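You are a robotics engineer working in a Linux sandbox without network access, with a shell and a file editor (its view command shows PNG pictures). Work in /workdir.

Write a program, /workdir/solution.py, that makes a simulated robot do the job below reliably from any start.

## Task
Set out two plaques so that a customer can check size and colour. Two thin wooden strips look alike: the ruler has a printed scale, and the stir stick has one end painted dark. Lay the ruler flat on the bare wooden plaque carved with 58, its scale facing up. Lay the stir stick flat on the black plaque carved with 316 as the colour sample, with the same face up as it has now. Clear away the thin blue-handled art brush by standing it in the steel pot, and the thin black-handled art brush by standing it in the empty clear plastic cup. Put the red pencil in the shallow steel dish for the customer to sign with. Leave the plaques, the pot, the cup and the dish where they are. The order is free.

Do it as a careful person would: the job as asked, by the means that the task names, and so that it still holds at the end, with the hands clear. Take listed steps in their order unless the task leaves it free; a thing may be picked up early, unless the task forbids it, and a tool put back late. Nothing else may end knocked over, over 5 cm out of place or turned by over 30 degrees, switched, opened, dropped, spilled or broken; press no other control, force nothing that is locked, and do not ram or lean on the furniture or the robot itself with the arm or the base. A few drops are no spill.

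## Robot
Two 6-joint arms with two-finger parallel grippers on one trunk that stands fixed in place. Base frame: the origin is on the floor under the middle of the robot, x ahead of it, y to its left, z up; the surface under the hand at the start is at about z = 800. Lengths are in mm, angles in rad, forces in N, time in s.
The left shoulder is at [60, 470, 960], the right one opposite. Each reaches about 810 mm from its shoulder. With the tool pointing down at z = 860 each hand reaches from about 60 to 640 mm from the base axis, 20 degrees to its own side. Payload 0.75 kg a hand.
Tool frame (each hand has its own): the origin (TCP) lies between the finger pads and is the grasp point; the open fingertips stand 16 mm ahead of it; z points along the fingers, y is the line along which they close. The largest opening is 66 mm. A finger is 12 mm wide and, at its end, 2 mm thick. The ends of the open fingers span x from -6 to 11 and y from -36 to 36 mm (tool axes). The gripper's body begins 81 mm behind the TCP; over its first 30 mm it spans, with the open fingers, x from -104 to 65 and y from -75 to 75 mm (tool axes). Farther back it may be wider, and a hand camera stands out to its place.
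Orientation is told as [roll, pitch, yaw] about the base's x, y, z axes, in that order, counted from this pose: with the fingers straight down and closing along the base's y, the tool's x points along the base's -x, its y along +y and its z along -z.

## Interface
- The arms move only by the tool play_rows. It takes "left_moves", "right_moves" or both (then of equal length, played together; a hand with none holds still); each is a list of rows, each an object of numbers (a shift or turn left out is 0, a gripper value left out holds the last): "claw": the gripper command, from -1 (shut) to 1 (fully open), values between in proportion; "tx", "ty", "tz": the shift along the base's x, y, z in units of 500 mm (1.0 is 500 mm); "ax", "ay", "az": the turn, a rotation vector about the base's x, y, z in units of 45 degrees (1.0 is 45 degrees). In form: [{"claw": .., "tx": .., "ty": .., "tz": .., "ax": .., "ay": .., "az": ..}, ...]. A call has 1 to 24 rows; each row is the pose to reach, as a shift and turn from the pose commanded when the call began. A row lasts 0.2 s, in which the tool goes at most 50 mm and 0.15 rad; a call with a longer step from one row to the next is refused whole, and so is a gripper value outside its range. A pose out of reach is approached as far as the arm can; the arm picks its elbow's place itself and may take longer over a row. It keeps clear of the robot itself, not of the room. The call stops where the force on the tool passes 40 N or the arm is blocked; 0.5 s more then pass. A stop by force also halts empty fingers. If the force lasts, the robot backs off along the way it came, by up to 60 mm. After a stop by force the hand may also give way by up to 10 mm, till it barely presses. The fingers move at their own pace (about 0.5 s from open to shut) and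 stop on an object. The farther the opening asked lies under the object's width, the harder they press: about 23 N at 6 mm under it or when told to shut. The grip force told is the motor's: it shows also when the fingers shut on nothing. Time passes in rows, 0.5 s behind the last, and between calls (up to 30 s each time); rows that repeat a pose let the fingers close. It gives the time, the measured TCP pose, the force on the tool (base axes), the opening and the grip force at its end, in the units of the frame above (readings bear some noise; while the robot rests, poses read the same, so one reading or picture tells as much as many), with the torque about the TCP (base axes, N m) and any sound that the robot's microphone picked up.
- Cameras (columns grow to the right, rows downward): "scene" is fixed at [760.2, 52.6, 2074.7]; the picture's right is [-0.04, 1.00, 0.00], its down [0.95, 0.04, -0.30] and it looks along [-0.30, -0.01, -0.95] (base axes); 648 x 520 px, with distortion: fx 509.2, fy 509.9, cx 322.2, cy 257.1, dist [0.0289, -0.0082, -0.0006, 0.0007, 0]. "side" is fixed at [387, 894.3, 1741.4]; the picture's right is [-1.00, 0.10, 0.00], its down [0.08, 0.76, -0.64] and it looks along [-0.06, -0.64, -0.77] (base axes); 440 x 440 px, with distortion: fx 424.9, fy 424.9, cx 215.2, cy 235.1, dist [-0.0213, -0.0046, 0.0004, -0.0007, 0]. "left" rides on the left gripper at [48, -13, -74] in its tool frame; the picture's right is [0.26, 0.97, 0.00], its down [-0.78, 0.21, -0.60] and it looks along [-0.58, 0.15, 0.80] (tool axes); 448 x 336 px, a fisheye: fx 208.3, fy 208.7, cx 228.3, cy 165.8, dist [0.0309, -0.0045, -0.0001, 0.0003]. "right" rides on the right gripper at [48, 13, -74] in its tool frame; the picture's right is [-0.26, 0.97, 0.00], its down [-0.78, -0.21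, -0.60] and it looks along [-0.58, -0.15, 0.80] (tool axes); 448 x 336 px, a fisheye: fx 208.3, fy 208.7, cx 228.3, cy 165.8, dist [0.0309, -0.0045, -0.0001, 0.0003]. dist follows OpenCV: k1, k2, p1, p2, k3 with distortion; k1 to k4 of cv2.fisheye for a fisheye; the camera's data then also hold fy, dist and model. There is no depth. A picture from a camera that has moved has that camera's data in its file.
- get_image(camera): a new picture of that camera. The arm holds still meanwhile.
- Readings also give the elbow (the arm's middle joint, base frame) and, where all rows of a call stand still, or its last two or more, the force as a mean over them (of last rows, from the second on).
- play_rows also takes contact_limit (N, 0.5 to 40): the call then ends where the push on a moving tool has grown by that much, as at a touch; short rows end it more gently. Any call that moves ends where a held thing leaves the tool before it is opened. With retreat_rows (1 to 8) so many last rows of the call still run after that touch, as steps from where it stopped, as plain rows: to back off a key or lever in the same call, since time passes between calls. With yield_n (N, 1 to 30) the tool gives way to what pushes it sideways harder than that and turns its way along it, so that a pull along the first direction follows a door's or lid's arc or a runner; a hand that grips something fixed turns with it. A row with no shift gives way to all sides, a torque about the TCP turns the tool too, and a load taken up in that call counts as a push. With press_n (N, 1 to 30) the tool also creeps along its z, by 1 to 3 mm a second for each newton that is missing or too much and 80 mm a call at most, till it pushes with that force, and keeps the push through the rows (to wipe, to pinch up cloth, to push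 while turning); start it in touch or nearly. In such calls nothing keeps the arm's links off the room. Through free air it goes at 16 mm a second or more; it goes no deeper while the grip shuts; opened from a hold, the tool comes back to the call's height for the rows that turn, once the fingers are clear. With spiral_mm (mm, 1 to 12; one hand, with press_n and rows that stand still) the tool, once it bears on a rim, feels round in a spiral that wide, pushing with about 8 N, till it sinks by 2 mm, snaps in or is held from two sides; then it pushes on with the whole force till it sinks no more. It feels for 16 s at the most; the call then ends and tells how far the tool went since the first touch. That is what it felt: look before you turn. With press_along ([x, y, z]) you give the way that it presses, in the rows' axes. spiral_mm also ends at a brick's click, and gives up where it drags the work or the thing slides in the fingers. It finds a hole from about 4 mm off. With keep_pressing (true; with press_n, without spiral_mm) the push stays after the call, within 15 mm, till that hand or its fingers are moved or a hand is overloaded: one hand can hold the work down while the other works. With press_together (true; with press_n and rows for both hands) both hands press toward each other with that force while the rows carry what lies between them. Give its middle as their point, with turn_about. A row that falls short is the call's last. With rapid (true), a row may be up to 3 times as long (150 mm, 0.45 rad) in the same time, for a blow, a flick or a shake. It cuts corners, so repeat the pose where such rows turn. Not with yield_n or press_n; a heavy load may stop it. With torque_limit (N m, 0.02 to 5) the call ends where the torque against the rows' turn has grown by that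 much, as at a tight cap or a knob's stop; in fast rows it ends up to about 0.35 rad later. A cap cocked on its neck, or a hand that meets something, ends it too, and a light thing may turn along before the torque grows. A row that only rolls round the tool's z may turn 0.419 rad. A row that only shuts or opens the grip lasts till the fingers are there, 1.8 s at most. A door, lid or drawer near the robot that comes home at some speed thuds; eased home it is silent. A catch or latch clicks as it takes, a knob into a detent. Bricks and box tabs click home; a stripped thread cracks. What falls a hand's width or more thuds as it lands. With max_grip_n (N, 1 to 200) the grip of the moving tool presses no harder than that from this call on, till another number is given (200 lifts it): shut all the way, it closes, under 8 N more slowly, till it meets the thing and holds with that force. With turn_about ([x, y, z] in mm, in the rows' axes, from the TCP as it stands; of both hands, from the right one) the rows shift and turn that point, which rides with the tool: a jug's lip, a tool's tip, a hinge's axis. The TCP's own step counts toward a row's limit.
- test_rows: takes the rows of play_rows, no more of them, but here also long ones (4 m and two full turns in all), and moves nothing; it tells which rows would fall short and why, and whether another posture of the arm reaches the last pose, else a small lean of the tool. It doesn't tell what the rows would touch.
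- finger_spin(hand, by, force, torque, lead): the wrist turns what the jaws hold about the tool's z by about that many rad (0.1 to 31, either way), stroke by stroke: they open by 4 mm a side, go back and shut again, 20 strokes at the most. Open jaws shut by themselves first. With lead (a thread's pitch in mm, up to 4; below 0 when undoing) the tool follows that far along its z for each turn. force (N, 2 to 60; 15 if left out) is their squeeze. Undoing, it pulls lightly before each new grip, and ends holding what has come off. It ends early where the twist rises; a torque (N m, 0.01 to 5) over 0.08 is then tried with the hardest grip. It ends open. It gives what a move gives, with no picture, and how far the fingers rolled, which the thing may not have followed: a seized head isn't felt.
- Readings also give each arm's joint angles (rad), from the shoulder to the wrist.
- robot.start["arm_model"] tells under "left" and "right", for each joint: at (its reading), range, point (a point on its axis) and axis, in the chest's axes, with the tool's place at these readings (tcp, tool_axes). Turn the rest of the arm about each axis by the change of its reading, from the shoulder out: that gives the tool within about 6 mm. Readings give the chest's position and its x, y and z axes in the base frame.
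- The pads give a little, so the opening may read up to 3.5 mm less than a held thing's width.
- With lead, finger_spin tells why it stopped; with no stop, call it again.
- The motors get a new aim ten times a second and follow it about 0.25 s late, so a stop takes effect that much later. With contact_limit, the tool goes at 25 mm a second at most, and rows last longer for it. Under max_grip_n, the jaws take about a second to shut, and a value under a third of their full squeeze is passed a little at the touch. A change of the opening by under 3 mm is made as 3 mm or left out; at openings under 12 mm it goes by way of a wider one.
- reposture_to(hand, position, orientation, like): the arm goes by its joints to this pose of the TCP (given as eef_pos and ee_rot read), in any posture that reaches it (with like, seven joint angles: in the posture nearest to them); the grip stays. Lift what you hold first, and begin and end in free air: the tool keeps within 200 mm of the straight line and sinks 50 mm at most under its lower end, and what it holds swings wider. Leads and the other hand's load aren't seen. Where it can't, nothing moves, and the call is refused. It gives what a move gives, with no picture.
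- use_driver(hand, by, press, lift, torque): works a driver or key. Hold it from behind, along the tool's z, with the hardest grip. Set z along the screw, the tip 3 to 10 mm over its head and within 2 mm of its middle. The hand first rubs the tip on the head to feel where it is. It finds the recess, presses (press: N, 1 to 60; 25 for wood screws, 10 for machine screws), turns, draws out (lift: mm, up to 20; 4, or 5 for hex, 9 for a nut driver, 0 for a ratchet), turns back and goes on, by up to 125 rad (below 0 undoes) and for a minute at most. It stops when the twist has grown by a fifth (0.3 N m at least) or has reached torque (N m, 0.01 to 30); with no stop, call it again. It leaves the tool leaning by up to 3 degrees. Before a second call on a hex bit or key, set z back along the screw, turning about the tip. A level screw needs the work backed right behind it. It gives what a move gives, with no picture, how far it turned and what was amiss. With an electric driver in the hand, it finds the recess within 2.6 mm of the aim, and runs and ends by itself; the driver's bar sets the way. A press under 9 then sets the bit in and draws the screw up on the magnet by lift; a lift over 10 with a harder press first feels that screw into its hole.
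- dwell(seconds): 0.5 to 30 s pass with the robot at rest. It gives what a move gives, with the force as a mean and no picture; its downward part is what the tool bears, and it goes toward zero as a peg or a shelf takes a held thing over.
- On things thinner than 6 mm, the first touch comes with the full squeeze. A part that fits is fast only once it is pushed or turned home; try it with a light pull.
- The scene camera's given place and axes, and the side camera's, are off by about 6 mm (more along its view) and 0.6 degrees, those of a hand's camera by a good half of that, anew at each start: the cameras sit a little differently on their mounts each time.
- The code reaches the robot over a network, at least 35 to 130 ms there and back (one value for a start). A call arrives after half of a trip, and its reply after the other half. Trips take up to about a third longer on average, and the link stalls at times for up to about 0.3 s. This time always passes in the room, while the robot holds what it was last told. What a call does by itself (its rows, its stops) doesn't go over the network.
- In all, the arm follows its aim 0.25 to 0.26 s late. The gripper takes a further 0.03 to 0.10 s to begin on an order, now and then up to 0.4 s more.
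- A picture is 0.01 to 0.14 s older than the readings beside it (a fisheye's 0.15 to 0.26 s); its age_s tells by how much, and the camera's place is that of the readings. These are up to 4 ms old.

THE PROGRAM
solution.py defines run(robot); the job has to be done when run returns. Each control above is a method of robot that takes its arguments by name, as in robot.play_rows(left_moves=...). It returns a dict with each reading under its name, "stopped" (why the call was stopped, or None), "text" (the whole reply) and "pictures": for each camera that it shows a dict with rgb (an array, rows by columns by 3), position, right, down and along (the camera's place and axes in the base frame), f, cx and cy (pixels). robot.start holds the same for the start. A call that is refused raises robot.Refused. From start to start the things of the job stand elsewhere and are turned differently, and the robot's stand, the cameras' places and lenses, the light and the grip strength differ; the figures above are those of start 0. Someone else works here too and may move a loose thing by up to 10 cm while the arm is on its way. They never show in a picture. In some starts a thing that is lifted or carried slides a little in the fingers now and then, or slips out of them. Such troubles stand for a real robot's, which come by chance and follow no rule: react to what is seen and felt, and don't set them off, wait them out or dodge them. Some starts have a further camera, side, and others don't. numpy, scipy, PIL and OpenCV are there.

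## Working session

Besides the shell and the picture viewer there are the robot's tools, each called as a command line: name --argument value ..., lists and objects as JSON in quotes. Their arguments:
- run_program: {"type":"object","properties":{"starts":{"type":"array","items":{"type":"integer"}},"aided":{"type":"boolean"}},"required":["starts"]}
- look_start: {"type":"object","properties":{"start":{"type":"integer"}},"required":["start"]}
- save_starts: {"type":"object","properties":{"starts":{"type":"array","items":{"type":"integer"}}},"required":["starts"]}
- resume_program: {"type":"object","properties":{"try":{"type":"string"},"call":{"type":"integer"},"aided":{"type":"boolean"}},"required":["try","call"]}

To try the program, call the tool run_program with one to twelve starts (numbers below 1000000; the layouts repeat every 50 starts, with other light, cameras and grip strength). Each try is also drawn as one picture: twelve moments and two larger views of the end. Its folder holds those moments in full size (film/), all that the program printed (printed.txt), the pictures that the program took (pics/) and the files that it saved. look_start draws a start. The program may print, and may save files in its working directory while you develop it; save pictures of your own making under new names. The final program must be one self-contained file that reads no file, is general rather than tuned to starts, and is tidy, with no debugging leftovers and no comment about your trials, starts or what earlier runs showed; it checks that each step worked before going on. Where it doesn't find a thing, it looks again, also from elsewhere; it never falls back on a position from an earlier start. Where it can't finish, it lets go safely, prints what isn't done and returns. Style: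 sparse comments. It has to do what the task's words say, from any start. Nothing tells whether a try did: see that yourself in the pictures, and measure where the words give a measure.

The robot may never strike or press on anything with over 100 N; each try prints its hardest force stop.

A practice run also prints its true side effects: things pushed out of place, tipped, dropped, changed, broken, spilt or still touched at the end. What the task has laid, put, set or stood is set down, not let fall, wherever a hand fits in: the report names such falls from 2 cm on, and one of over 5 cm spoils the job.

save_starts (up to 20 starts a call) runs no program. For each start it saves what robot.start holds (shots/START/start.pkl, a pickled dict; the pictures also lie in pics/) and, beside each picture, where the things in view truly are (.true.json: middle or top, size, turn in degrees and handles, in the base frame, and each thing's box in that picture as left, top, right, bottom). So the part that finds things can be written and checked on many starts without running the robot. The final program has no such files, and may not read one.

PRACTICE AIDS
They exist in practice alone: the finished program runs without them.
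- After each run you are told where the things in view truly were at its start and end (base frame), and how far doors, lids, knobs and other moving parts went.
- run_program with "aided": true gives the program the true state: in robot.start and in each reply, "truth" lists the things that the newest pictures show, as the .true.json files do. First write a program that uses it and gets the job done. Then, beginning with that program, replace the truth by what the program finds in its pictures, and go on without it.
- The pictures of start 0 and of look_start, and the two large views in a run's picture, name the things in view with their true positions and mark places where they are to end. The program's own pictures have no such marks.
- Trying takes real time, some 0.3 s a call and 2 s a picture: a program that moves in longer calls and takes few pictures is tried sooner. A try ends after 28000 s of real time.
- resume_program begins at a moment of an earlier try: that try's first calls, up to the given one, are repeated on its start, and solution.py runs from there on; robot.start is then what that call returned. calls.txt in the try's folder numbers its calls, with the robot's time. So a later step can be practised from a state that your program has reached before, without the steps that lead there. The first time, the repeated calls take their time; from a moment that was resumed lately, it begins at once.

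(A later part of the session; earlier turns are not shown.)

run_program --starts '[51,52,54,56,53,59,60,62]' --aided true

```text
start 51: the program ran to its end; ended at 254 s after 161 calls; force stops 1, the hardest at 40 N; side effects: none; picture: runs/015_start51/film.png
truly, at the start (base frame, mm): ruler middle [392.0, -379.0, 801.0], turned -91.0 degrees; bare plaque middle [625.0, -351.0, 809.0], turned 80.0 degrees; stir stick middle [436.0, 154.0, 802.0], turned -92.0 degrees; black plaque middle [560.0, 160.0, 809.0], turned -90.0 degrees; art brush middle [274.0, 302.0, 805.0], turned 100.0 degrees; brush pot middle [437.0, -78.0, 852.0], turned 82.0 degrees; art brush middle [285.0, -327.0, 805.0], turned -113.0 degrees; mixing cup middle [309.0, -94.0, 843.0], turned 126.0 degrees; pencil middle [306.0, 145.0, 804.0], turned 0.0 degrees; steel parts dish middle [430.0, 591.0, 820.0], turned 45.0 degrees
truly, at the end (base frame, mm): ruler middle [616.0, -344.0, 821.0], turned -100.0 degrees; bare plaque middle [625.0, -351.0, 809.0], turned 80.0 degrees; stir stick middle [563.0, 168.0, 821.0], turned -90.0 degrees; black plaque middle [560.0, 160.0, 809.0], turned -90.0 degrees; art brush middle [435.0, -104.0, 899.0], turned -93.0 degrees; brush pot middle [437.0, -78.0, 852.0], turned 82.0 degrees; art brush middle [332.0, -128.0, 890.0], turned -57.0 degrees; mixing cup middle [309.0, -93.0, 843.0], turned 126.0 degrees; pencil middle [433.0, 556.0, 832.0], turned 91.0 degrees; steel parts dish middle [430.0, 591.0, 820.0], turned 45.0 degrees
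Trying again: the ruler slipped out of the fingers.
Trying again: the black brush is not where it was.

start 52: the program ran to its end; ended at 233 s after 156 calls; force stops 0; side effects: none; picture: runs/015_start52/film.png
truly, at the start (base frame, mm): ruler middle [470.0, -370.0, 801.0], turned -90.0 degrees; bare plaque middle [604.0, -397.0, 809.0], turned 95.0 degrees; stir stick middle [470.0, 140.0, 802.0], turned -90.0 degrees; black plaque middle [610.0, 111.0, 809.0], turned -90.0 degrees; art brush middle [386.0, 316.0, 805.0], turned 80.0 degrees; brush pot middle [500.0, -110.0, 852.0], turned -90.0 degrees; art brush middle [383.0, -545.0, 805.0], turned 105.0 degrees; mixing cup middle [347.0, -189.0, 843.0], turned -9.0 degrees; pencil middle [395.0, -30.0, 804.0], turned -58.0 degrees; steel parts dish middle [439.0, 521.0, 820.0], turned -95.0 degrees; right table drawer middle [511.0, -255.0, 701.0], slid to 0.0 (shut 0.0, open 320.0)
truly, at the end (base frame, mm): ruler middle [605.0, -392.0, 821.0], turned -84.0 degrees; bare plaque middle [604.0, -397.0, 809.0], turned 95.0 degrees; stir stick middle [602.0, 132.0, 821.0], turned -89.0 degrees; black plaque middle [610.0, 111.0, 809.0], turned -90.0 degrees; art brush middle [685.0, -171.0, 804.0], turned -30.0 degrees; brush pot middle [500.0, -110.0, 852.0], turned -90.0 degrees; art brush middle [306.0, -183.0, 890.0], turned 171.0 degrees; mixing cup middle [347.0, -189.0, 843.0], turned -9.0 degrees; pencil middle [402.0, 520.0, 833.0], turned 0.0 degrees; steel parts dish middle [439.0, 521.0, 820.0], turned -95.0 degrees
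truly, parts that move: right table drawer slides from 0 (shut) to 320 (open) mm: 0 at the start, 0 to 0 on the way, 0 at the end; middle table drawer slides from 0 (shut) to 320 (open) mm: 0 at the start, 0 to 0 on the way, 0 at the end
Not done: the blue brush is not in its place at the pot.

start 54: the program ran to its end; ended at 224 s after 153 calls; force stops 0; side effects: none; picture: runs/015_start54/film.png
truly, at the start (base frame, mm): ruler middle [420.0, -370.0, 801.0], turned -90.0 degrees; bare plaque middle [590.0, -432.0, 809.0], turned 101.0 degrees; stir stick middle [444.0, 107.0, 802.0], turned -93.0 degrees; black plaque middle [560.0, 111.0, 809.0], turned -90.0 degrees; art brush middle [279.0, 216.0, 805.0], turned -63.0 degrees; brush pot middle [440.0, -145.0, 852.0], turned -1.0 degrees; art brush middle [298.0, -467.0, 805.0], turned 125.0 degrees; mixing cup middle [286.0, -192.0, 843.0], turned 141.0 degrees; pencil middle [373.0, -1.0, 804.0], turned 63.0 degrees; steel parts dish middle [451.0, 517.0, 820.0], turned -133.0 degrees
truly, at the end (base frame, mm): ruler middle [593.0, -440.0, 821.0], turned -80.0 degrees; bare plaque middle [590.0, -432.0, 809.0], turned 101.0 degrees; stir stick middle [562.0, 134.0, 821.0], turned -90.0 degrees; black plaque middle [560.0, 111.0, 809.0], turned -90.0 degrees; art brush middle [456.0, -167.0, 899.0], turned -49.0 degrees; brush pot middle [440.0, -145.0, 852.0], turned -1.0 degrees; art brush middle [246.0, -193.0, 891.0], turned -178.0 degrees; mixing cup middle [287.0, -192.0, 843.0], turned 141.0 degrees; pencil middle [432.0, 547.0, 833.0], turned 120.0 degrees; steel parts dish middle [451.0, 517.0, 820.0], turned -133.0 degrees
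Trying again: the ruler is not where it was.

start 56: the program ran to its end; ended at 197 s after 128 calls; force stops 0; side effects: none; picture: runs/015_start56/film.png
truly, at the start (base frame, mm): ruler middle [471.0, -521.0, 801.0], turned -98.0 degrees; bare plaque middle [622.0, -430.0, 809.0], turned 85.0 degrees; stir stick middle [470.0, 90.0, 802.0], turned -90.0 degrees; black plaque middle [610.0, 60.0, 809.0], turned -90.0 degrees; art brush middle [436.0, 83.0, 805.0], turned -87.0 degrees; brush pot middle [500.0, -160.0, 852.0], turned -90.0 degrees; art brush middle [335.0, -545.0, 805.0], turned -60.0 degrees; mixing cup middle [386.0, -258.0, 843.0], turned 64.0 degrees; pencil middle [361.0, -105.0, 804.0], turned 144.0 degrees; steel parts dish middle [525.0, 375.0, 820.0], turned 97.0 degrees; wide foam brush middle [690.0, 378.0, 808.0], turned 78.0 degrees; wide foam brush head middle [708.0, 459.0, 812.0]
truly, at the end (base frame, mm): ruler middle [621.0, -427.0, 821.0], turned -95.0 degrees; bare plaque middle [622.0, -430.0, 809.0], turned 85.0 degrees; stir stick middle [601.0, 79.0, 821.0], turned -90.0 degrees; black plaque middle [610.0, 61.0, 809.0], turned -90.0 degrees; art brush middle [526.0, -166.0, 899.0], turned -12.0 degrees; brush pot middle [500.0, -160.0, 852.0], turned -90.0 degrees; art brush middle [386.0, -299.0, 890.0], turned -90.0 degrees; mixing cup middle [386.0, -257.0, 843.0], turned 64.0 degrees; pencil middle [490.0, 364.0, 833.0], turned -165.0 degrees; steel parts dish middle [525.0, 375.0, 820.0], turned 97.0 degrees
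truly, parts that move: right table drawer slides from 0 (shut) to 320 (open) mm: 0 at the start, 0 to 0 on the way, 0 at the end

start 53: the program ran to its end; ended at 224 s after 144 calls; force stops 0; side effects: none; picture: runs/015_start53/film.png
truly, at the start (base frame, mm): ruler middle [420.0, -320.0, 801.0], turned -90.0 degrees; bare plaque middle [523.0, -400.0, 809.0], turned -89.0 degrees; stir stick middle [420.0, 190.0, 802.0], turned -90.0 degrees; black plaque middle [560.0, 160.0, 809.0], turned -90.0 degrees; art brush middle [298.0, 327.0, 805.0], turned -50.0 degrees; brush pot middle [450.0, -60.0, 852.0], turned -90.0 degrees; art brush middle [271.0, -353.0, 805.0], turned -72.0 degrees; mixing cup middle [333.0, -169.0, 843.0], turned 104.0 degrees; pencil middle [315.0, -16.0, 804.0], turned 20.0 degrees; steel parts dish middle [355.0, 544.0, 820.0], turned 76.0 degrees
truly, at the end (base frame, mm): ruler middle [522.0, -402.0, 821.0], turned -89.0 degrees; bare plaque middle [523.0, -400.0, 809.0], turned -89.0 degrees; stir stick middle [562.0, 163.0, 821.0], turned -90.0 degrees; black plaque middle [560.0, 160.0, 809.0], turned -90.0 degrees; art brush middle [450.0, -87.0, 899.0], turned -90.0 degrees; brush pot middle [450.0, -60.0, 852.0], turned -90.0 degrees; art brush middle [344.0, -209.0, 890.0], turned -76.0 degrees; mixing cup middle [333.0, -169.0, 843.0], turned 104.0 degrees; pencil middle [332.0, 517.0, 832.0], turned 47.0 degrees; steel parts dish middle [355.0, 544.0, 820.0], turned 76.0 degrees
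Trying again: the ruler is not where it was.

start 59: the program ran to its end; ended at 246 s after 149 calls; force stops 0; side effects: none; picture: runs/015_start59/film.png
truly, at the start (base frame, mm): ruler middle [517.0, -290.0, 801.0], turned -105.0 degrees; bare plaque middle [711.0, -324.0, 809.0], turned -86.0 degrees; stir stick middle [470.0, 190.0, 802.0], turned -90.0 degrees; black plaque middle [610.0, 161.0, 809.0], turned -90.0 degrees; art brush middle [386.0, 299.0, 805.0], turned 116.0 degrees; brush pot middle [478.0, -22.0, 852.0], turned -164.0 degrees; art brush middle [348.0, -350.0, 805.0], turned 123.0 degrees; mixing cup middle [383.0, -170.0, 843.0], turned -57.0 degrees; pencil middle [323.0, 96.0, 804.0], turned 75.0 degrees; steel parts dish middle [383.0, 523.0, 820.0], turned 106.0 degrees
truly, at the end (base frame, mm): ruler middle [700.0, -325.0, 822.0], turned -86.0 degrees; bare plaque middle [711.0, -324.0, 809.0], turned -86.0 degrees; stir stick middle [598.0, 175.0, 821.0], turned 90.0 degrees; black plaque middle [610.0, 161.0, 809.0], turned -90.0 degrees; art brush middle [504.0, -26.0, 899.0], turned -11.0 degrees; brush pot middle [478.0, -22.0, 852.0], turned -164.0 degrees; art brush middle [349.0, -162.0, 891.0], turned 165.0 degrees; mixing cup middle [390.0, -171.0, 843.0], turned -54.0 degrees; pencil middle [363.0, 555.0, 834.0], turned 120.0 degrees; steel parts dish middle [383.0, 523.0, 820.0], turned 106.0 degrees
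truly, parts that move: right table drawer slides from 0 (shut) to 320 (open) mm: 0 at the start, 0 to 0 on the way, 0 at the end; middle table drawer slides from 0 (shut) to 320 (open) mm: 0 at the start, 0 to 0 on the way, 0 at the end
Trying again: the black brush has shifted in the fingers.

start 60: the program ran to its end; ended at 225 s after 146 calls; force stops 0; side effects: brush pot was pushed out of place; picture: runs/015_start60/film.png
truly, at the start (base frame, mm): ruler middle [420.0, -320.0, 801.0], turned -90.0 degrees; bare plaque middle [539.0, -408.0, 809.0], turned 88.0 degrees; stir stick middle [420.0, 190.0, 802.0], turned -90.0 degrees; black plaque middle [560.0, 161.0, 809.0], turned -90.0 degrees; art brush middle [338.0, 251.0, 805.0], turned -86.0 degrees; brush pot middle [434.0, -42.0, 852.0], turned 13.0 degrees; art brush middle [373.0, -335.0, 805.0], turned -81.0 degrees; mixing cup middle [282.0, -110.0, 843.0], turned 163.0 degrees; pencil middle [276.0, 138.0, 804.0], turned -92.0 degrees; steel parts dish middle [374.0, 500.0, 820.0], turned 135.0 degrees
truly, at the end (base frame, mm): ruler middle [539.0, -414.0, 821.0], turned -92.0 degrees; bare plaque middle [539.0, -408.0, 809.0], turned 88.0 degrees; stir stick middle [552.0, 161.0, 821.0], turned -90.0 degrees; black plaque middle [560.0, 161.0, 809.0], turned -90.0 degrees; art brush middle [445.0, 11.0, 899.0], turned -86.0 degrees; brush pot middle [442.0, 37.0, 852.0], turned -34.0 degrees; art brush middle [298.0, -148.0, 890.0], turned -66.0 degrees; mixing cup middle [282.0, -110.0, 843.0], turned 163.0 degrees; pencil middle [345.0, 527.0, 833.0], turned -44.0 degrees; steel parts dish middle [374.0, 500.0, 820.0], turned 135.0 degrees
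Trying again: the blue brush has shifted in the fingers.

start 62: the program ran to its end; ended at 200 s after 137 calls; force stops 0; side effects: none; picture: runs/015_start62/film.png
truly, at the start (base frame, mm): ruler middle [449.0, -343.0, 801.0], turned 87.0 degrees; bare plaque middle [574.0, -330.0, 809.0], turned 93.0 degrees; stir stick middle [420.0, 140.0, 802.0], turned -90.0 degrees; black plaque middle [560.0, 110.0, 809.0], turned -90.0 degrees; art brush middle [335.0, 320.0, 805.0], turned 95.0 degrees; brush pot middle [429.0, -99.0, 852.0], turned -1.0 degrees; art brush middle [319.0, -436.0, 805.0], turned -63.0 degrees; mixing cup middle [308.0, -167.0, 843.0], turned 161.0 degrees; pencil middle [283.0, 84.0, 804.0], turned -52.0 degrees; steel parts dish middle [476.0, 474.0, 820.0], turned -111.0 degrees
truly, at the end (base frame, mm): ruler middle [573.0, -329.0, 821.0], turned 93.0 degrees; bare plaque middle [574.0, -330.0, 809.0], turned 93.0 degrees; stir stick middle [551.0, 115.0, 821.0], turned -90.0 degrees; black plaque middle [560.0, 110.0, 809.0], turned -90.0 degrees; art brush middle [453.0, -110.0, 899.0], turned -25.0 degrees; brush pot middle [429.0, -99.0, 852.0], turned -1.0 degrees; art brush middle [320.0, -206.0, 890.0], turned -74.0 degrees; mixing cup middle [308.0, -167.0, 843.0], turned 161.0 degrees; pencil middle [440.0, 475.0, 833.0], turned 0.0 degrees; steel parts dish middle [476.0, 474.0, 820.0], turned -111.0 degrees
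```

```bash
cd /workdir; cat dev/trace.py dev/build.py dev/ok.py dev/exp3.py
```

```text
# ======== development tracing
import pickle, time, traceback
np.set_printoptions(linewidth=250, suppress=True, precision=1)
_LOG, _CALLS, _STATE = [], [], {}
_TN = {'pot': 'brush pot', 'cup': 'mixing cup', 'dish': 'steel parts dish', 'blue brush': 'art brush', 'black brush': 'art brush'}
def _log(*a): _LOG.append(f"[{len(_CALLS)}] " + ' '.join(map(str, a)))
class _Proxy:
    def __init__(s, r): s._r = r; s.start = r.start; s.Refused = r.Refused
    def __getattr__(s, n):
        def f(**k):
            r = getattr(s._r, n)(**k); _CALLS.append((n, k, r)); _STATE['r'] = r
            if n == 'play_rows':
                _STATE['move'] = r
                for l in r['text'].split('\n'):
                    if 'reach' in l or not l.startswith(('clock', 'left', 'right', 'chest', 'truth', 'taken', 'stops so far')) and l.strip(): _log('TEXT', l[:300])
                if 'press_n' in k:
                    h = 'left' if 'left_moves' in k else 'right'; _log(' press', r[h + '_eef_pos'], r[h + '_force'], r[h + '_opening'], r['clock'])
            return r
        return f
def _truth(t):
    T = [x for x in _STATE.get('r', {}).get('truth', []) if x['name'] == _TN.get(t.name, t.name)]
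    return min(T, key=lambda x: norm(np.array(x['centre']) - t.pose.p), default=None)
def _wrap(cls, name, after=None, before=None):
    old = getattr(cls, name)
    def new(s, *a, **k):
        if before: before(s, *a, **k)
        r = old(s, *a, **k)
        if after: after(s, r, *a, **k)
        return r
    setattr(cls, name, new)
def _b_look(w, cam, v, *a, **k): _STATE['tool'] = {h: w.tool(h) for h in SIDE}
def _a_look(w, r, cam, v, *a, **k):
    o = ''
    for h in SIDE:
        if h == cam:
            d = _STATE['tool'][h].twist_to(w.tool(h)); o += f" d{h[0]} {d[:3]}{np.degrees(d[3:])}"
        t = w.held[h]
        if t and h == cam:
            g = w.x[w.at[h, 'grip']]; o += f" grip {g[:3]}{np.degrees(g[3:])}"; x = _truth(t)
            if x: o += f" est-true {t.pose.place([0, 0, t.height / 2]) - x['centre']} tilt {np.degrees(np.arcsin(t.pose.R[2, 0])):.0f}/{x['tilt']} yaw {np.degrees(np.arctan2(t.pose.R[1, 0], t.pose.R[0, 0])):.0f}/{x['yaw']}"
    _log('look', cam, ' '.join(f"{(n if isinstance(n, str) else 'e').replace(' ', '')[:7]}:{x.found:.0f}/{x.expected:.0f}" for n, x in r.items() if x.expected), o)
    if 'search' in _STATE and r['all'].expected:
        s, (off, firm) = _STATE['search']; im = cv2.resize(v.rgb.astype(np.uint8), None, fx=2, fy=2, interpolation=cv2.INTER_CUBIC)
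        for u, a in zip(s.pixels, firm * (np.abs(off) < 1.6 * s.noise)): cv2.circle(im, tuple(((u + .5) * 2 - .5).round().astype(int).tolist()), 1, (0, 255, 0) if a > .3 else (255, 0, 0), -1)
        _STATE.setdefault('ims', {})[len(_CALLS)] = cv2.imencode('.jpg', im[..., ::-1])[1]
_wrap(World, 'look', _a_look, _b_look)
_wrap(EdgeSearch, 'nearest_edges', lambda s, r, *a: _STATE.update(search=(s, r)))
def _a_follow(a, r, poses, *x, **k):
    d = poses[-1].twist_to(a.tool); m = _STATE['move']
    _log(' move', a.hand[0], 'P' if k.get('push') else '', poses[-1].p.round(), 'err', d[:3], np.degrees(d[3:]), 'F', m[a.hand + '_force'], 'o', a.opening, 't', m['clock'])
_wrap(Arm, 'follow', _a_follow)
_wrap(Arm, 'touch', lambda a, r, p: _log(' touched', p.twist_to(a.tool)[:3]))
_wrap(Arm, 'set_opening', lambda a, r, o, *x, **k: _log(' jaws', o, '->', a.opening, _STATE['move'][a.hand + '_grip_force'], a.tool.p, _STATE['move']['text'][-90:].replace('\n', ' ') if 'ound' in _STATE['move']['text'] else ''))
def _show(p):
    g = p.grasp
    return f"{p.thing.name}>{p.target.name} {p.hand} cost {p.cost:.0f} spot {g.place(FINGERTIP)[0]:.0f} pitch {np.degrees(np.arcsin(g.R[0, 2])):.0f} flip {int(g.R[0, 0] > 0)} goal {p.goal.p}"
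_wrap(Job, 'pick', before=lambda j, p, *a: _log('PICK', _show(p)))
_wrap(Job, 'deliver', before=lambda j, p: _log('DELIVER', _show(p)))
_wrap(Job, 'drag', before=lambda j, p: _log('DRAG', _show(p), p.entry))
_wrap(TopView, 'long_things', lambda t, r, *a: r and _log('FOUND', {k: np.round(v, 2).tolist() for k, v in r.items()}))
_wrap(TopView, 'vessel', lambda t, r, v: _log('FOUND', v.name, np.round(r, 2).tolist()))
_wrap(View, 'changes', lambda v, r, e, p: p.shape[1] < 100 and _STATE.setdefault('shares', []).append(f"{r.mean(-1).max():.2f}"))
_wrap(World, 'seat', lambda w, r, t, p: _log('SEAT', t.name, r.p[2].round(1), np.degrees(turn_of(r.R))))
def _a_survey(j, r, *a, **k):
    o = []
    for t in j.things.values():
        x = t.pose and _truth(t)
        if x: o.append(f"{t.name[:7]}{'*' * t.settled} {(t.pose.p[:2] - x['centre'][:2]).round()}")
        elif not t.pose: o.append(t.name + ' LOST')
    _log('SURVEY', ' '.join(o), 'shares', *_STATE.pop('shares', []))
_wrap(Job, 'survey', _a_survey)
_init = Setback.__init__
def _sb(s, *a): _init(s, *a); _log('SETBACK', *a)
Setback.__init__ = _sb
_run = run
def run(robot):
    t0 = time.process_time()
    try:
        _run(_Proxy(robot))
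    except Exception:
        _log(traceback.format_exc()); print(traceback.format_exc())
    finally:
        _log('cpu', time.process_time() - t0)
        open('log.txt', 'w').write('\n'.join(_LOG) + '\n')
        pickle.dump((robot.start, _CALLS, _STATE.get('ims')), open('calls.pkl', 'wb'))
import glob,sys
def text(upto='z',extra=None):
    s=''.join(open(f).read() for f in sorted(glob.glob('/workdir/src/*.py')) if f.split('/')[-1][0]<=upto)
    return s+(open(extra).read() if extra else '')
if __name__=='__main__':
    s=text('z',sys.argv[1] if len(sys.argv)>1 else None).rstrip()+'\n'
    open('/workdir/solution.py','w').write(s); open('/workdir/dev/sol.py','w').write(text())
import sys,glob,re
# one line of setbacks and notable events per run
for d in sys.argv[1:]:
    L=open(d+'/log.txt').read().split('\n')
    ev=[l for l in L if re.search('SETBACK|DRAG|Traceback|LOST|>table.* cost',l) and 'DELIVER' not in l]
    F=max([abs(float(m.group(1))) for l in L for m in [re.search(r'(?:F|press \[[^\]]*\]) \[[^,]*,[^,]*, ([^\]]*)\]',l)] if m])
    print(d.split('/')[-1],'Fz',F,'|',' | '.join(e[:70] for e in ev))


def _pick(j, plan):
    arm, thing = j.arms[plan.hand], plan.thing
    j.approach(plan, jaw_gap(thing))
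    at = thing.pose @ plan.grasp
    one = {"press_n": 1, "press_along": [0, 0, -1]}
    res = collections.defaultdict(list)
    for k in range(32):
        v = 'ABCD'[k % 4]
        try:
            z0 = arm.tool.p[2]
            if v == 'A': arm.set_opening(0, **LIGHT_PUSH)
            if v == 'B': arm.set_opening(0, **one)
            if v == 'C': arm.set_opening(0)
            if v == 'D':
                arm.play([arm.command] * 4, **one); arm.set_opening(0)
            res[v].append(f"{arm.tool.p[2] - z0:.1f}/{arm.opening:.0f}/{j.last[plan.hand + '_force'][2]:.0f}")
        except Setback:
            res[v].append('STOP')
        try:
            arm.set_opening(jaw_gap(thing))
        except Setback:
            res[v].append('stop-open')
        arm.slide(at.shifted(11 * UP), 10)
        arm.settle(at.shifted(11 * UP), 1.3, 2)
        arm.touch(at)
    for v in res: print(thing.name, v, *res[v])
    arm.slide(arm.tool.shifted(60 * UP), 10)
    thing.settled = True
    del j.targets[thing]
def _carry(j, plan): _pick(j, plan)
Job.carry_out = _carry
_read = Arm.read
def _r(a, reply): Job.last = reply; _read(a, reply)
Arm.read = _r
```

```bash
cd /workdir; awk '/PICK blue brush/{f=1} f{print; n++} n>45{exit}' runs/015_start52/log.txt | cut -c1-260
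```

```text
[76] PICK blue brush>table left cost 12 spot -12 pitch 0 flip 0 goal [0. 0. 2.]
[77]  move l  [381. 298. 916.] err [-3.2 -1.8  1. ] [ 0.2  0.1 -0.1] F [1.8, -2.6, 7.4] o 28.1 t 119.2
[78] look left all:109/113 blackpl:9/9 bluebru:63/63 e:6/6 dish:20/24 nearedg:18/18  dl [-0.1 -1.1  0.8][ 0.2 -0.2 -0. ]
[79]  move l  [381. 300. 851.] err [3.  0.7 0.5] [ 0.1 -0.3  0.3] F [3.3, -3.1, 6.2] o 28.1 t 121.3
[80]  move l  [381. 300. 827.] err [ 0.2  1.7 -0.1] [-0.1 -0.  -0.2] F [2.4, 0.0, 6.6] o 28.1 t 122.5
[81]  move l  [381. 300. 827.] err [-1.5 -1.4 -0.2] [-0.1  0.  -0.2] F [-0.1, 0.1, 3.0] o 28.1 t 123.4
[82]  move l  [381. 300. 827.] err [ 0.4 -1.1 -1.4] [0.  0.1 0.2] F [-11.7, 5.8, 2.4] o 28.1 t 124.3
[83] look left all:69/69 bluebru:58/58 e:6/6 nearedg:10/10  dl [-0.4 -0.2 -0.2][-0.  0. -0.]
[84]  move l  [381. 301. 827.] err [2.1 1.8 1.3] [-0.  -0.3 -0.3] F [12.7, -7.6, -6.1] o 28.1 t 125.5
[85]  move l  [381. 301. 827.] err [-0.5 -0.3  0.7] [-0.1  0.   0.1] F [11.7, -4.8, -6.4] o 28.1 t 126.4
[86] look left all:69/69 bluebru:58/58 e:6/6 nearedg:11/11  dl [ 0.2  0.  -0.2][ 0. -0.  0.]
[87]  move l  [381. 300. 818.] err [-0.   1.3 -0.6] [ 0.5  0.  -0.1] F [-0.5, -1.1, 4.0] o 28.1 t 128.1
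[88]  press [384.6, 308.6, 815.8] [-0.3, -0.3, 16.6] 28.6 129.5
[89]  press [384.2, 308.7, 815.9] [1.1, -0.7, 6.2] 27.8 130.8
[89]  touched [ 0.2  1.2 -0.8]
[90]  press [384.2, 308.8, 815.9] [-0.1, 0.1, 7.5] 6.7 132.8
[90]  jaws 0 -> 6.7 32.1 [381.1 301.3 815.5] 
[91]  move l  [381. 301. 851.] err [-1.2  1.  -0.6] [ 0.1  0.2 -0.2] F [-2.1, -0.7, -10.3] o 6.7 t 134.8
[92] look left all:33/33 bluebru:17/17 dish:3/3 nearedg:13/13  dl [ 0.1 -0.1 -0.1][ 0.  0. -0.] grip [-0.  -0.  -0.2][0.5 0.5 0.1] est-true [-3.7 -8.4  0.1] tilt -1/0 yaw 80/80.0
[92] DELIVER blue brush>table left cost 1 spot -11 pitch 1 flip 0 goal [0. 0. 2.]
[94]  move l  [350.  48. 852.] err [ 1.5  1.2 -0.4] [-0.   0.5  0.3] F [-10.5, 15.6, -0.5] o 6.7 t 143.3
[95] look left all:48/48 blackpl:20/20 bluebru:17/17 nearedg:8/8 sideedg:3/3  dl [-0.9  0.1 -0.4][ 0.  -0.1  0.1] grip [-0.  -0.  -0.6][0.9 0.9 0. ] est-true [-4.3 -8.5 -1.1] tilt -0/1 yaw -90/-89.0
[96]  move l  [350.  48. 831.] err [0.3 1.7 1.3] [ 0.2 -0.1 -0.1] F [3.5, -2.9, 6.5] o 6.7 t 144.6
[97]  move l  [350.  48. 817.] err [-1.6  0.3 -0.4] [ 0.2  0.1 -0.1] F [-3.1, 6.2, 2.4] o 6.7 t 145.6
[98]  move l  [350.  48. 817.] err [-1.5  0.5 -1.3] [ 0.2  0.2 -0.1] F [-6.7, 9.5, 3.3] o 6.7 t 146.5
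[99]  move l  [350.  48. 817.] err [-0.8 -1.1 -1.3] [-0.3 -0.1 -0.1] F [2.1, -5.4, 3.4] o 6.7 t 147.5
[99] SEAT blue brush 800.0 [0. 0. 0.]
[100]  jaws 28.8 -> 28.6 0.1 [349.4  46.6 815.4] 
[101]  move l  [349.  48. 865.] err [ 0.9 -0.7  1.9] [-0.3 -0.2 -0.3] F [-1.2, 2.0, -8.5] o 28.6 t 151.2
[102]  move l  [ 105.  225. 1100.] err [ 3.2 -1.1 -1.3] [-0.1 -0.   0.6] F [3.9, -11.6, 6.2] o 65.5 t 154.3
[103] look scene all:305/325 barepla:28/40 blackpl:45/45 bluebru:34/34 e:9/9 blackbr:32/32 e:9/9 pot:16/18 cup:32/35 dish:34/35 nearedg:61/61 sideedg:24/24 
[103] SURVEY ruler* [ -6. -33.] stir st* [ -0. -24.] bare pl [ -6. -18.] black p [ -4. -13.] blue br [ -5. -11.] black b [ -9. -11.] pencil* [10. -4.] pot [-6. -9.] cup [ -6. -10.] dish [-2. -9.] shares 0.94 1.00 1.00
[103] PICK blue brush>pot right cost 2 spot 45 pitch -10 flip 1 goal [ 28.9  -7.7 108.6]
[104]  move r  [349.  -8. 918.] err [ 1.8 -3.9  0.7] [-0.3 -0.1 -0.1] F [-11.7, -16.7, -0.9] o 27.8 t 157.8
[105] look right all:113/113 blackpl:34/34 bluebru:67/67 e:9/9 nearedg:12/12  dr [-6.6 -1.3  2. ][ 0.4 -0.   0.1]
[106]  move r  [350.  -8. 853.] err [1.2 2.2 2.3] [ 0.4 -0.3 -0.2] F [1.3, 3.2, 6.2] o 27.8 t 160.0
[107]  move r  [350.  -8. 829.] err [ 1.3  1.1 -0.9] [-0.1  0.  -0.1] F [1.9, 2.9, 5.1] o 27.8 t 161.1
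[108]  move r  [350.  -8. 829.] err [-1.7 -1.3 -2.4] [-0.1  0.4 -0. ] F [13.4, 20.2, -5.1] o 27.8 t 162.3
[109]  move r  [350.  -8. 829.] err [-0.  -1.1 -0.1] [-0.  -0.1  0.1] F [1.2, 2.0, -6.0] o 27.8 t 163.2
[110] look right all:78/78 blackpl:9/9 bluebru:63/63 e:9/9 nearedg:6/6  dr [ 0.2  0.  -0.3][0.2 0.1 0.1]
[111]  move r  [351.  -8. 819.] err [3.  2.1 4.4] [ 0.5 -0.6 -0.1] F [-8.1, -13.1, 2.8] o 27.8 t 165.4
[112]  press [360.8, -0.1, 817.7] [0.4, -0.7, 13.8] 28.3 166.7
[113]  press [360.7, -0.1, 817.7] [-4.0, -6.0, 8.7] 28.3 168.1
[113]  touched [3.9 2.8 1.2]
[114]  press [359.2, 0.5, 817.7] [-8.3, -10.5, 5.0] 7.0 169.5
[114]  jaws 0 -> 7.0 31.6 [353.   -4.5 818.8] 
```

```bash
cd /workdir; awk '/PICK blue brush/{f=1} f{print; n++} n>75{exit}' runs/015_start60/log.txt | cut -c1-260; cat dev/tr.py
```

```text
[72] PICK blue brush>pot left cost 2 spot 45 pitch 0 flip 1 goal [ -0.  -29.9 108.6]
[74]  move l  [339. 202. 916.] err [-1.4 -1.   2.2] [ 0.6  0.2 -0.1] F [-1.3, 0.4, 4.9] o 27.7 t 110.5
[75] look left all:127/127 blackpl:16/16 bluebru:69/69 e:9/9 dish:11/12 nearedg:30/30  dl [-0.5 -0.4 -0. ][ 0.1  0.2 -0.1]
[76]  move l  [339. 202. 851.] err [ 1.4 -1.1  0.7] [-0.1  0.   0.1] F [1.4, -2.9, 5.7] o 27.7 t 112.7
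[77]  move l  [339. 202. 827.] err [ 0.8 -0.3  0.1] [-0.1  0.   0.2] F [2.1, -1.4, 6.1] o 27.7 t 113.9
[78] look left all:82/82 bluebru:63/63 e:9/9 nearedg:19/19  dl [ 0.2 -0.   0.9][-0.  0. -0.]
[79]  move l  [339. 202. 818.] err [-0.2  0.5 -0.8] [-0.   0.1  0.2] F [-0.4, -0.1, 6.2] o 27.7 t 115.3
[80]  press [340.5, 210.8, 815.9] [2.2, -1.1, 15.4] 28.0 116.7
[81]  press [340.4, 210.8, 815.9] [1.7, -1.6, 8.5] 28.0 118.1
[81]  touched [-0.   0.7 -0.5]
[82]  press [340.1, 210.9, 816.0] [-2.1, 3.8, 5.8] 7.0 120.5
[82]  jaws 0 -> 7.0 27.8 [338.6 202.8 815.9] 
[83]  move l  [339. 203. 851.] err [-0.3  0.4 -1.5] [0.3 0.1 0. ] F [0.1, 1.1, -11.0] o 7.0 t 122.5
[84] look left all:24/24 blackpl:2/2 bluebru:10/10 e:4/4 nearedg:12/12  dl [-0.3  0.  -0.4][0.  0.1 0. ] grip [0.2 0.1 0.1][-2.   0.2  0.2] est-true [-2.3 -7.2 -1.3] tilt -0/3 yaw -87/-87.0
[84] DELIVER blue brush>pot left cost 2 spot 44 pitch -0 flip 1 goal [ -0.  -29.9 108.6]
[86]  move l  [ 432. -102. 1075.] err [ 0.8 -1.5 -0.9] [ 0.3 -0.7 -0.2] F [-18.6, 21.0, -5.8] o 7.0 t 129.7
[87] look left all:57/67 barepla:31/31 bluebru:2/9 e:1/4 nearedg:10/10 sideedg:15/18  dl [0.6 0.3 0.4][0.  0.1 0.1] grip [1.8 0.1 0.2][-2.1  0.3  0.2] est-true [-4.  20.2  8.9] tilt 61/98 yaw -91/102.0
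[87] SETBACK the blue brush has shifted in the fingers
[89]  move l  [339. 203. 851.] err [1.3 0.2 3.8] [-0.7 -0.5  0.2] F [2.5, -1.8, 7.2] o 7.0 t 137.0
[90]  move l  [339. 203. 830.] err [-0.5 -0.9 -0.3] [-0.1 -0.2 -0.3] F [2.0, -2.3, 8.0] o 7.0 t 138.2
[91]  move l  [339. 203. 818.] err [-0.2  1.2 -1.1] [0.5 0.5 0.2] F [0.0, -0.2, 6.1] o 7.0 t 139.2
[91] SEAT blue brush 800.0 [0. 0. 0.]
[92]  jaws 28.8 -> 28.8 0.0 [338.5 204.  817.4] 
[93]  move l  [339. 204. 867.] err [-0.2  0.3 -1.8] [0.1 0.2 0. ] F [-0.8, -0.5, -9.8] o 28.8 t 143.7
[95]  move l  [ 105.  225. 1100.] err [ 1.6 -0.8 -0.5] [ 0.5  0.2 -0.1] F [1.5, -2.5, -6.9] o 65.8 t 149.9
[96] look scene all:356/390 barepla:47/51 blackpl:57/57 bluebru:41/41 e:9/9 blackbr:39/39 e:9/9 pot:0/23 cup:37/42 dish:41/42 nearedg:67/67 sideedg:28/28 
[96] FOUND pot [0.84, 440.0, 30.0, 0.0]
[96] look scene all:377/390 barepla:46/51 blackpl:57/57 bluebru:41/41 e:9/9 blackbr:39/39 e:9/9 pot:22/23 cup:37/42 dish:41/42 nearedg:67/67 sideedg:28/28 
[96] SURVEY ruler* [  4. -11.] stir st* [ 2. -9.] bare pl [ -4. -16.] black p [-2. -9.] blue br [-1. -8.] black b [-3. -8.] pencil* [8. 2.] pot [-0. -7.] cup [-2. -7.] dish [-0. -7.] shares 0.97 0.99 1.00
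[96] PICK blue brush>pot left cost 2 spot 45 pitch 0 flip 1 goal [ -0.  -29.9 108.6]
[98]  move l  [337. 206. 916.] err [-2.1  0.   2. ] [ 0.2 -0.2 -0.1] F [0.3, -1.9, 6.9] o 27.7 t 156.7
[99] look left all:126/127 blackpl:15/15 bluebru:69/69 e:9/9 dish:12/12 nearedg:30/30  dl [-0.2 -0.4  0.2][ 0.1  0.1 -0.1]
[100]  move l  [337. 206. 851.] err [ 1.7 -0.8  0.5] [-0.1 -0.3  0.2] F [2.3, -2.2, 6.6] o 27.7 t 158.8
[101]  move l  [337. 206. 827.] err [0.1 0.1 0.2] [-0.1  0.2  0.3] F [2.1, -1.7, 7.0] o 27.7 t 160.0
[102] look left all:80/80 bluebru:62/62 e:9/9 nearedg:18/18  dl [ 0.  -0.1  0.9][-0.1  0.  -0.1]
[103]  move l  [337. 206. 818.] err [ 0.5 -0.8 -0.6] [ 0.   0.4 -0.3] F [2.2, -2.3, 6.5] o 27.7 t 161.5
[104]  press [339.4, 214.0, 816.1] [-0.5, -0.9, 16.8] 27.2 162.9
[104]  touched [ 0.8 -0.4  0.1]
[105]  press [340.6, 213.7, 815.9] [4.2, -3.2, 5.7] 7.0 164.3
[105]  jaws 0 -> 7.0 27.9 [339.2 205.3 816.2] 
[106]  move l  [339. 205. 851.] err [-1.5  2.1 -0.2] [0.5 0.3 0. ] F [-0.3, 0.8, -10.6] o 6.7 t 166.3
[107] look left all:24/24 blackpl:2/2 bluebru:10/10 e:3/3 nearedg:12/12  dl [-0.1  0.  -0.5][0.  0.1 0. ] grip [-0.9  0.  -0.3][-0.3  6.   0.1] est-true [-1.3 -7.4 -0.8] tilt 5/6 yaw -87/-87.0
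[107] DELIVER blue brush>pot left cost 1 spot 45 pitch -6 flip 1 goal [ -0.  -29.9 108.6]
[109]  move l  [ 442.  -25. 1077.] err [ 0.9 -0.9  0.9] [ 0.2 -0.2 -0. ] F [-18.2, 14.4, -5.0] o 6.7 t 173.2
[110] look left all:67/69 barepla:37/37 bluebru:8/10 e:3/3 blackbr:4/4 nearedg:14/14 sideedg:5/5  dl [-0.4 -0.2  0.2][0.1 0.1 0.1] grip [-0.8  0.  -0.2][-0.4  5.4  0.1] est-true [-2.7 -9.6 -0.7] tilt 61/57 yaw -90/-90.0
[111] look scene all:308/317 barepla:47/51 blackpl:57/57 blackbr:39/39 e:9/9 cup:39/42 dish:41/42 nearedg:58/58 sideedg:28/28 
[112]  move l  [ 442.  -13. 1003.] err [ 0.7 -1.9  1.8] [-0.4 -0.5  0.3] F [3.3, -1.7, 6.5] o 6.7 t 175.7
[113] look left all:85/90 barepla:27/27 bluebru:10/10 e:3/3 blackbr:11/14 e:0/3 cup:21/22 nearedg:14/14 sideedg:3/3  dl [-0.5 -0.2 -0.6][-0.1 -0.1 -0.1] grip [-0.7  0.1  0.1][-0.2  4.   0.1] est-true [-3.4 -9.2 -1.7] tilt 61/59 yaw -91/-90.0
[114] look scene all:304/315 barepla:46/51 blackpl:54/55 blackbr:39/39 e:9/9 cup:39/42 dish:41/42 nearedg:58/58 sideedg:28/28 
[115]  move l  [442.  -8. 969.] err [ 0.1 -1.1  0.2] [ 0.4  0.4 -0.2] F [1.3, -0.8, 5.5] o 6.7 t 177.6
[116]  move l  [442.  -6. 954.] err [ 0.6 -0.1  0.6] [-0.3  0.1 -0.1] F [2.9, -2.5, 6.7] o 6.7 t 178.6
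[117]  jaws 28.8 -> 28.8 0.0 [442.4  -5.8 954.5] 
[118]  move l  [442.  37. 981.] err [-0.5 -0.6 -3.2] [0.  0.1 0.2] F [16.8, -12.8, -4.0] o 28.8 t 182.6
[120]  move l  [ 105.  225. 1100.] err [1.  0.9 1.8] [ 0.4 -0.  -0.2] F [4.9, -12.3, 6.8] o 65.8 t 189.5
[121] look scene all:337/348 barepla:47/51 blackpl:57/57 blackbr:39/39 e:9/9 pot:21/22 cup:38/42 dish:41/42 nearedg:67/67 sideedg:28/28 
[121] FOUND {'blue brush': [0.62, 429.28, 12.84, 4.56]}
[121] look scene all:338/350 barepla:47/51 blackpl:57/57 blackbr:39/39 e:9/9 pot:22/23 cup:38/42 dish:41/42 nearedg:67/67 sideedg:28/28 
[121] SURVEY ruler* [ -1. -31.] stir st* [ 2. -9.] bare pl [ -4. -16.] black p [-2. -9.] blue br* [ -5. -12.] black b [-3. -8.] pencil* [ 14. -14.] pot [-0. -7.] cup [-2. -7.] dish [-0. -8.] shares 0.96 0.98 1.00 1.00
[121] PICK black brush>cup right cost 1 spot 45 pitch 0 flip 1 goal [ 23.1 -40.  101. ]
[122]  move r  [ 376. -384.  916.] err [-3.4 -0.3  1.8] [ 0.1  0.3 -0.2] F [0.2, 0.5, 6.1] o 28.0 t 193.4
[123] look right all:134/134 barepla:49/49 blackbr:69/69 e:9/9 nearedg:16/16  dr [-0.  -0.2  0.5][ 0.1  0.1 -0. ]
[124]  move r  [ 376. -383.  851.] err [ 1.7 -0.1 -0. ] [ 0.1  0.1 -0.2] F [2.5, 1.1, 6.4] o 28.0 t 195.5
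[125]  move r  [ 376. -383.  827.] err [-0.7  1.5 -0.4] [-0.3  0.1  0.5] F [2.3, -0.5, 6.8] o 28.0 t 196.8
[126]  move r  [ 376. -383.  827.] err [-0.6 -0.6 -1.6] [ 0.1 -0.   0.2] F [2.9, 1.7, 6.0] o 28.0 t 197.8
[127] look right all:88/90 barepla:19/19 blackbr:66/68 e:7/9 nearedg:3/3  dr [-0.   0.1 -0.3][-0.   0.1  0. ]
[128]  move r  [ 376. -384.  818.] err [-0.3 -0.4  0.4] [-0.   0.2 -0.5] F [-3.1, -0.8, 5.7] o 28.0 t 199.2
[129]  press [379.9, -379.2, 815.9] [-1.1, -0.7, 16.5] 28.3 200.6
[130]  press [379.7, -379.2, 815.9] [1.6, -0.6, 9.0] 28.0 202.0
[130]  touched [ 0.8 -0.3 -0.6]
[131]  press [379.3, -379.3, 816.1] [-2.0, -2.4, 7.2] 6.7 203.4
[131]  jaws 0 -> 6.7 28.3 [ 376.4 -384.   815.9] 
[132]  move r  [ 376. -384.  851.] err [-0.6 -0.  -0.6] [-0.   0.1 -0.2] F [-0.9, 1.1, -10.8] o 6.7 t 205.4
[133] look right all:56/56 barepla:32/32 blackbr:17/17 e:3/3 nearedg:7/7  dr [ 0.1 -0.   0. ][-0.  -0.   0.1] grip [-0.1 -0.1 -0.2][ 1.7  0.4 -0.3] est-true [-2.8 -7.3 -1.3] tilt 0/1 yaw -82/-81.0
[133] DELIVER black brush>cup right cost 1 spot 45 pitch -0 flip 1 goal [ 23.1 -40.  101. ]
[135]  move r  [ 316. -180. 1047.] err [0.6 0.6 1.3] [0.1 0.4 0.5] F [-6.1, -14.3, -2.8] o 6.7 t 212.2
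[136] look right all:90/90 barepla:38/38 blackbr:17/17 e:3/3 cup:4/4 nearedg:12/12 sideedg:19/19  dr [-1.7 -0.   0.3][ 0.7 -0.5 -0. ] grip [-2.5 -0.1 -0. ][ 1.   0.2 -0.3] est-true [-2.1 -5.5 -1.4] tilt 54/54 yaw -60/-60.0
import pickle,sys
st,calls,ims=pickle.load(open(sys.argv[1]+'/calls.pkl','rb')); last={}
for i,(n,k,r) in enumerate(calls,1):
    for x in r.get('truth',[]):
        if x['name'].startswith(sys.argv[2]):
            key=(x['name'],x['centre'][1]<-200 and x['name']=='art brush'); v=(x['centre'],x['yaw'],x['tilt'])
            if last.get(key)!=v: print(i,n[:4],x['name'],v)
            last[key]=v
```

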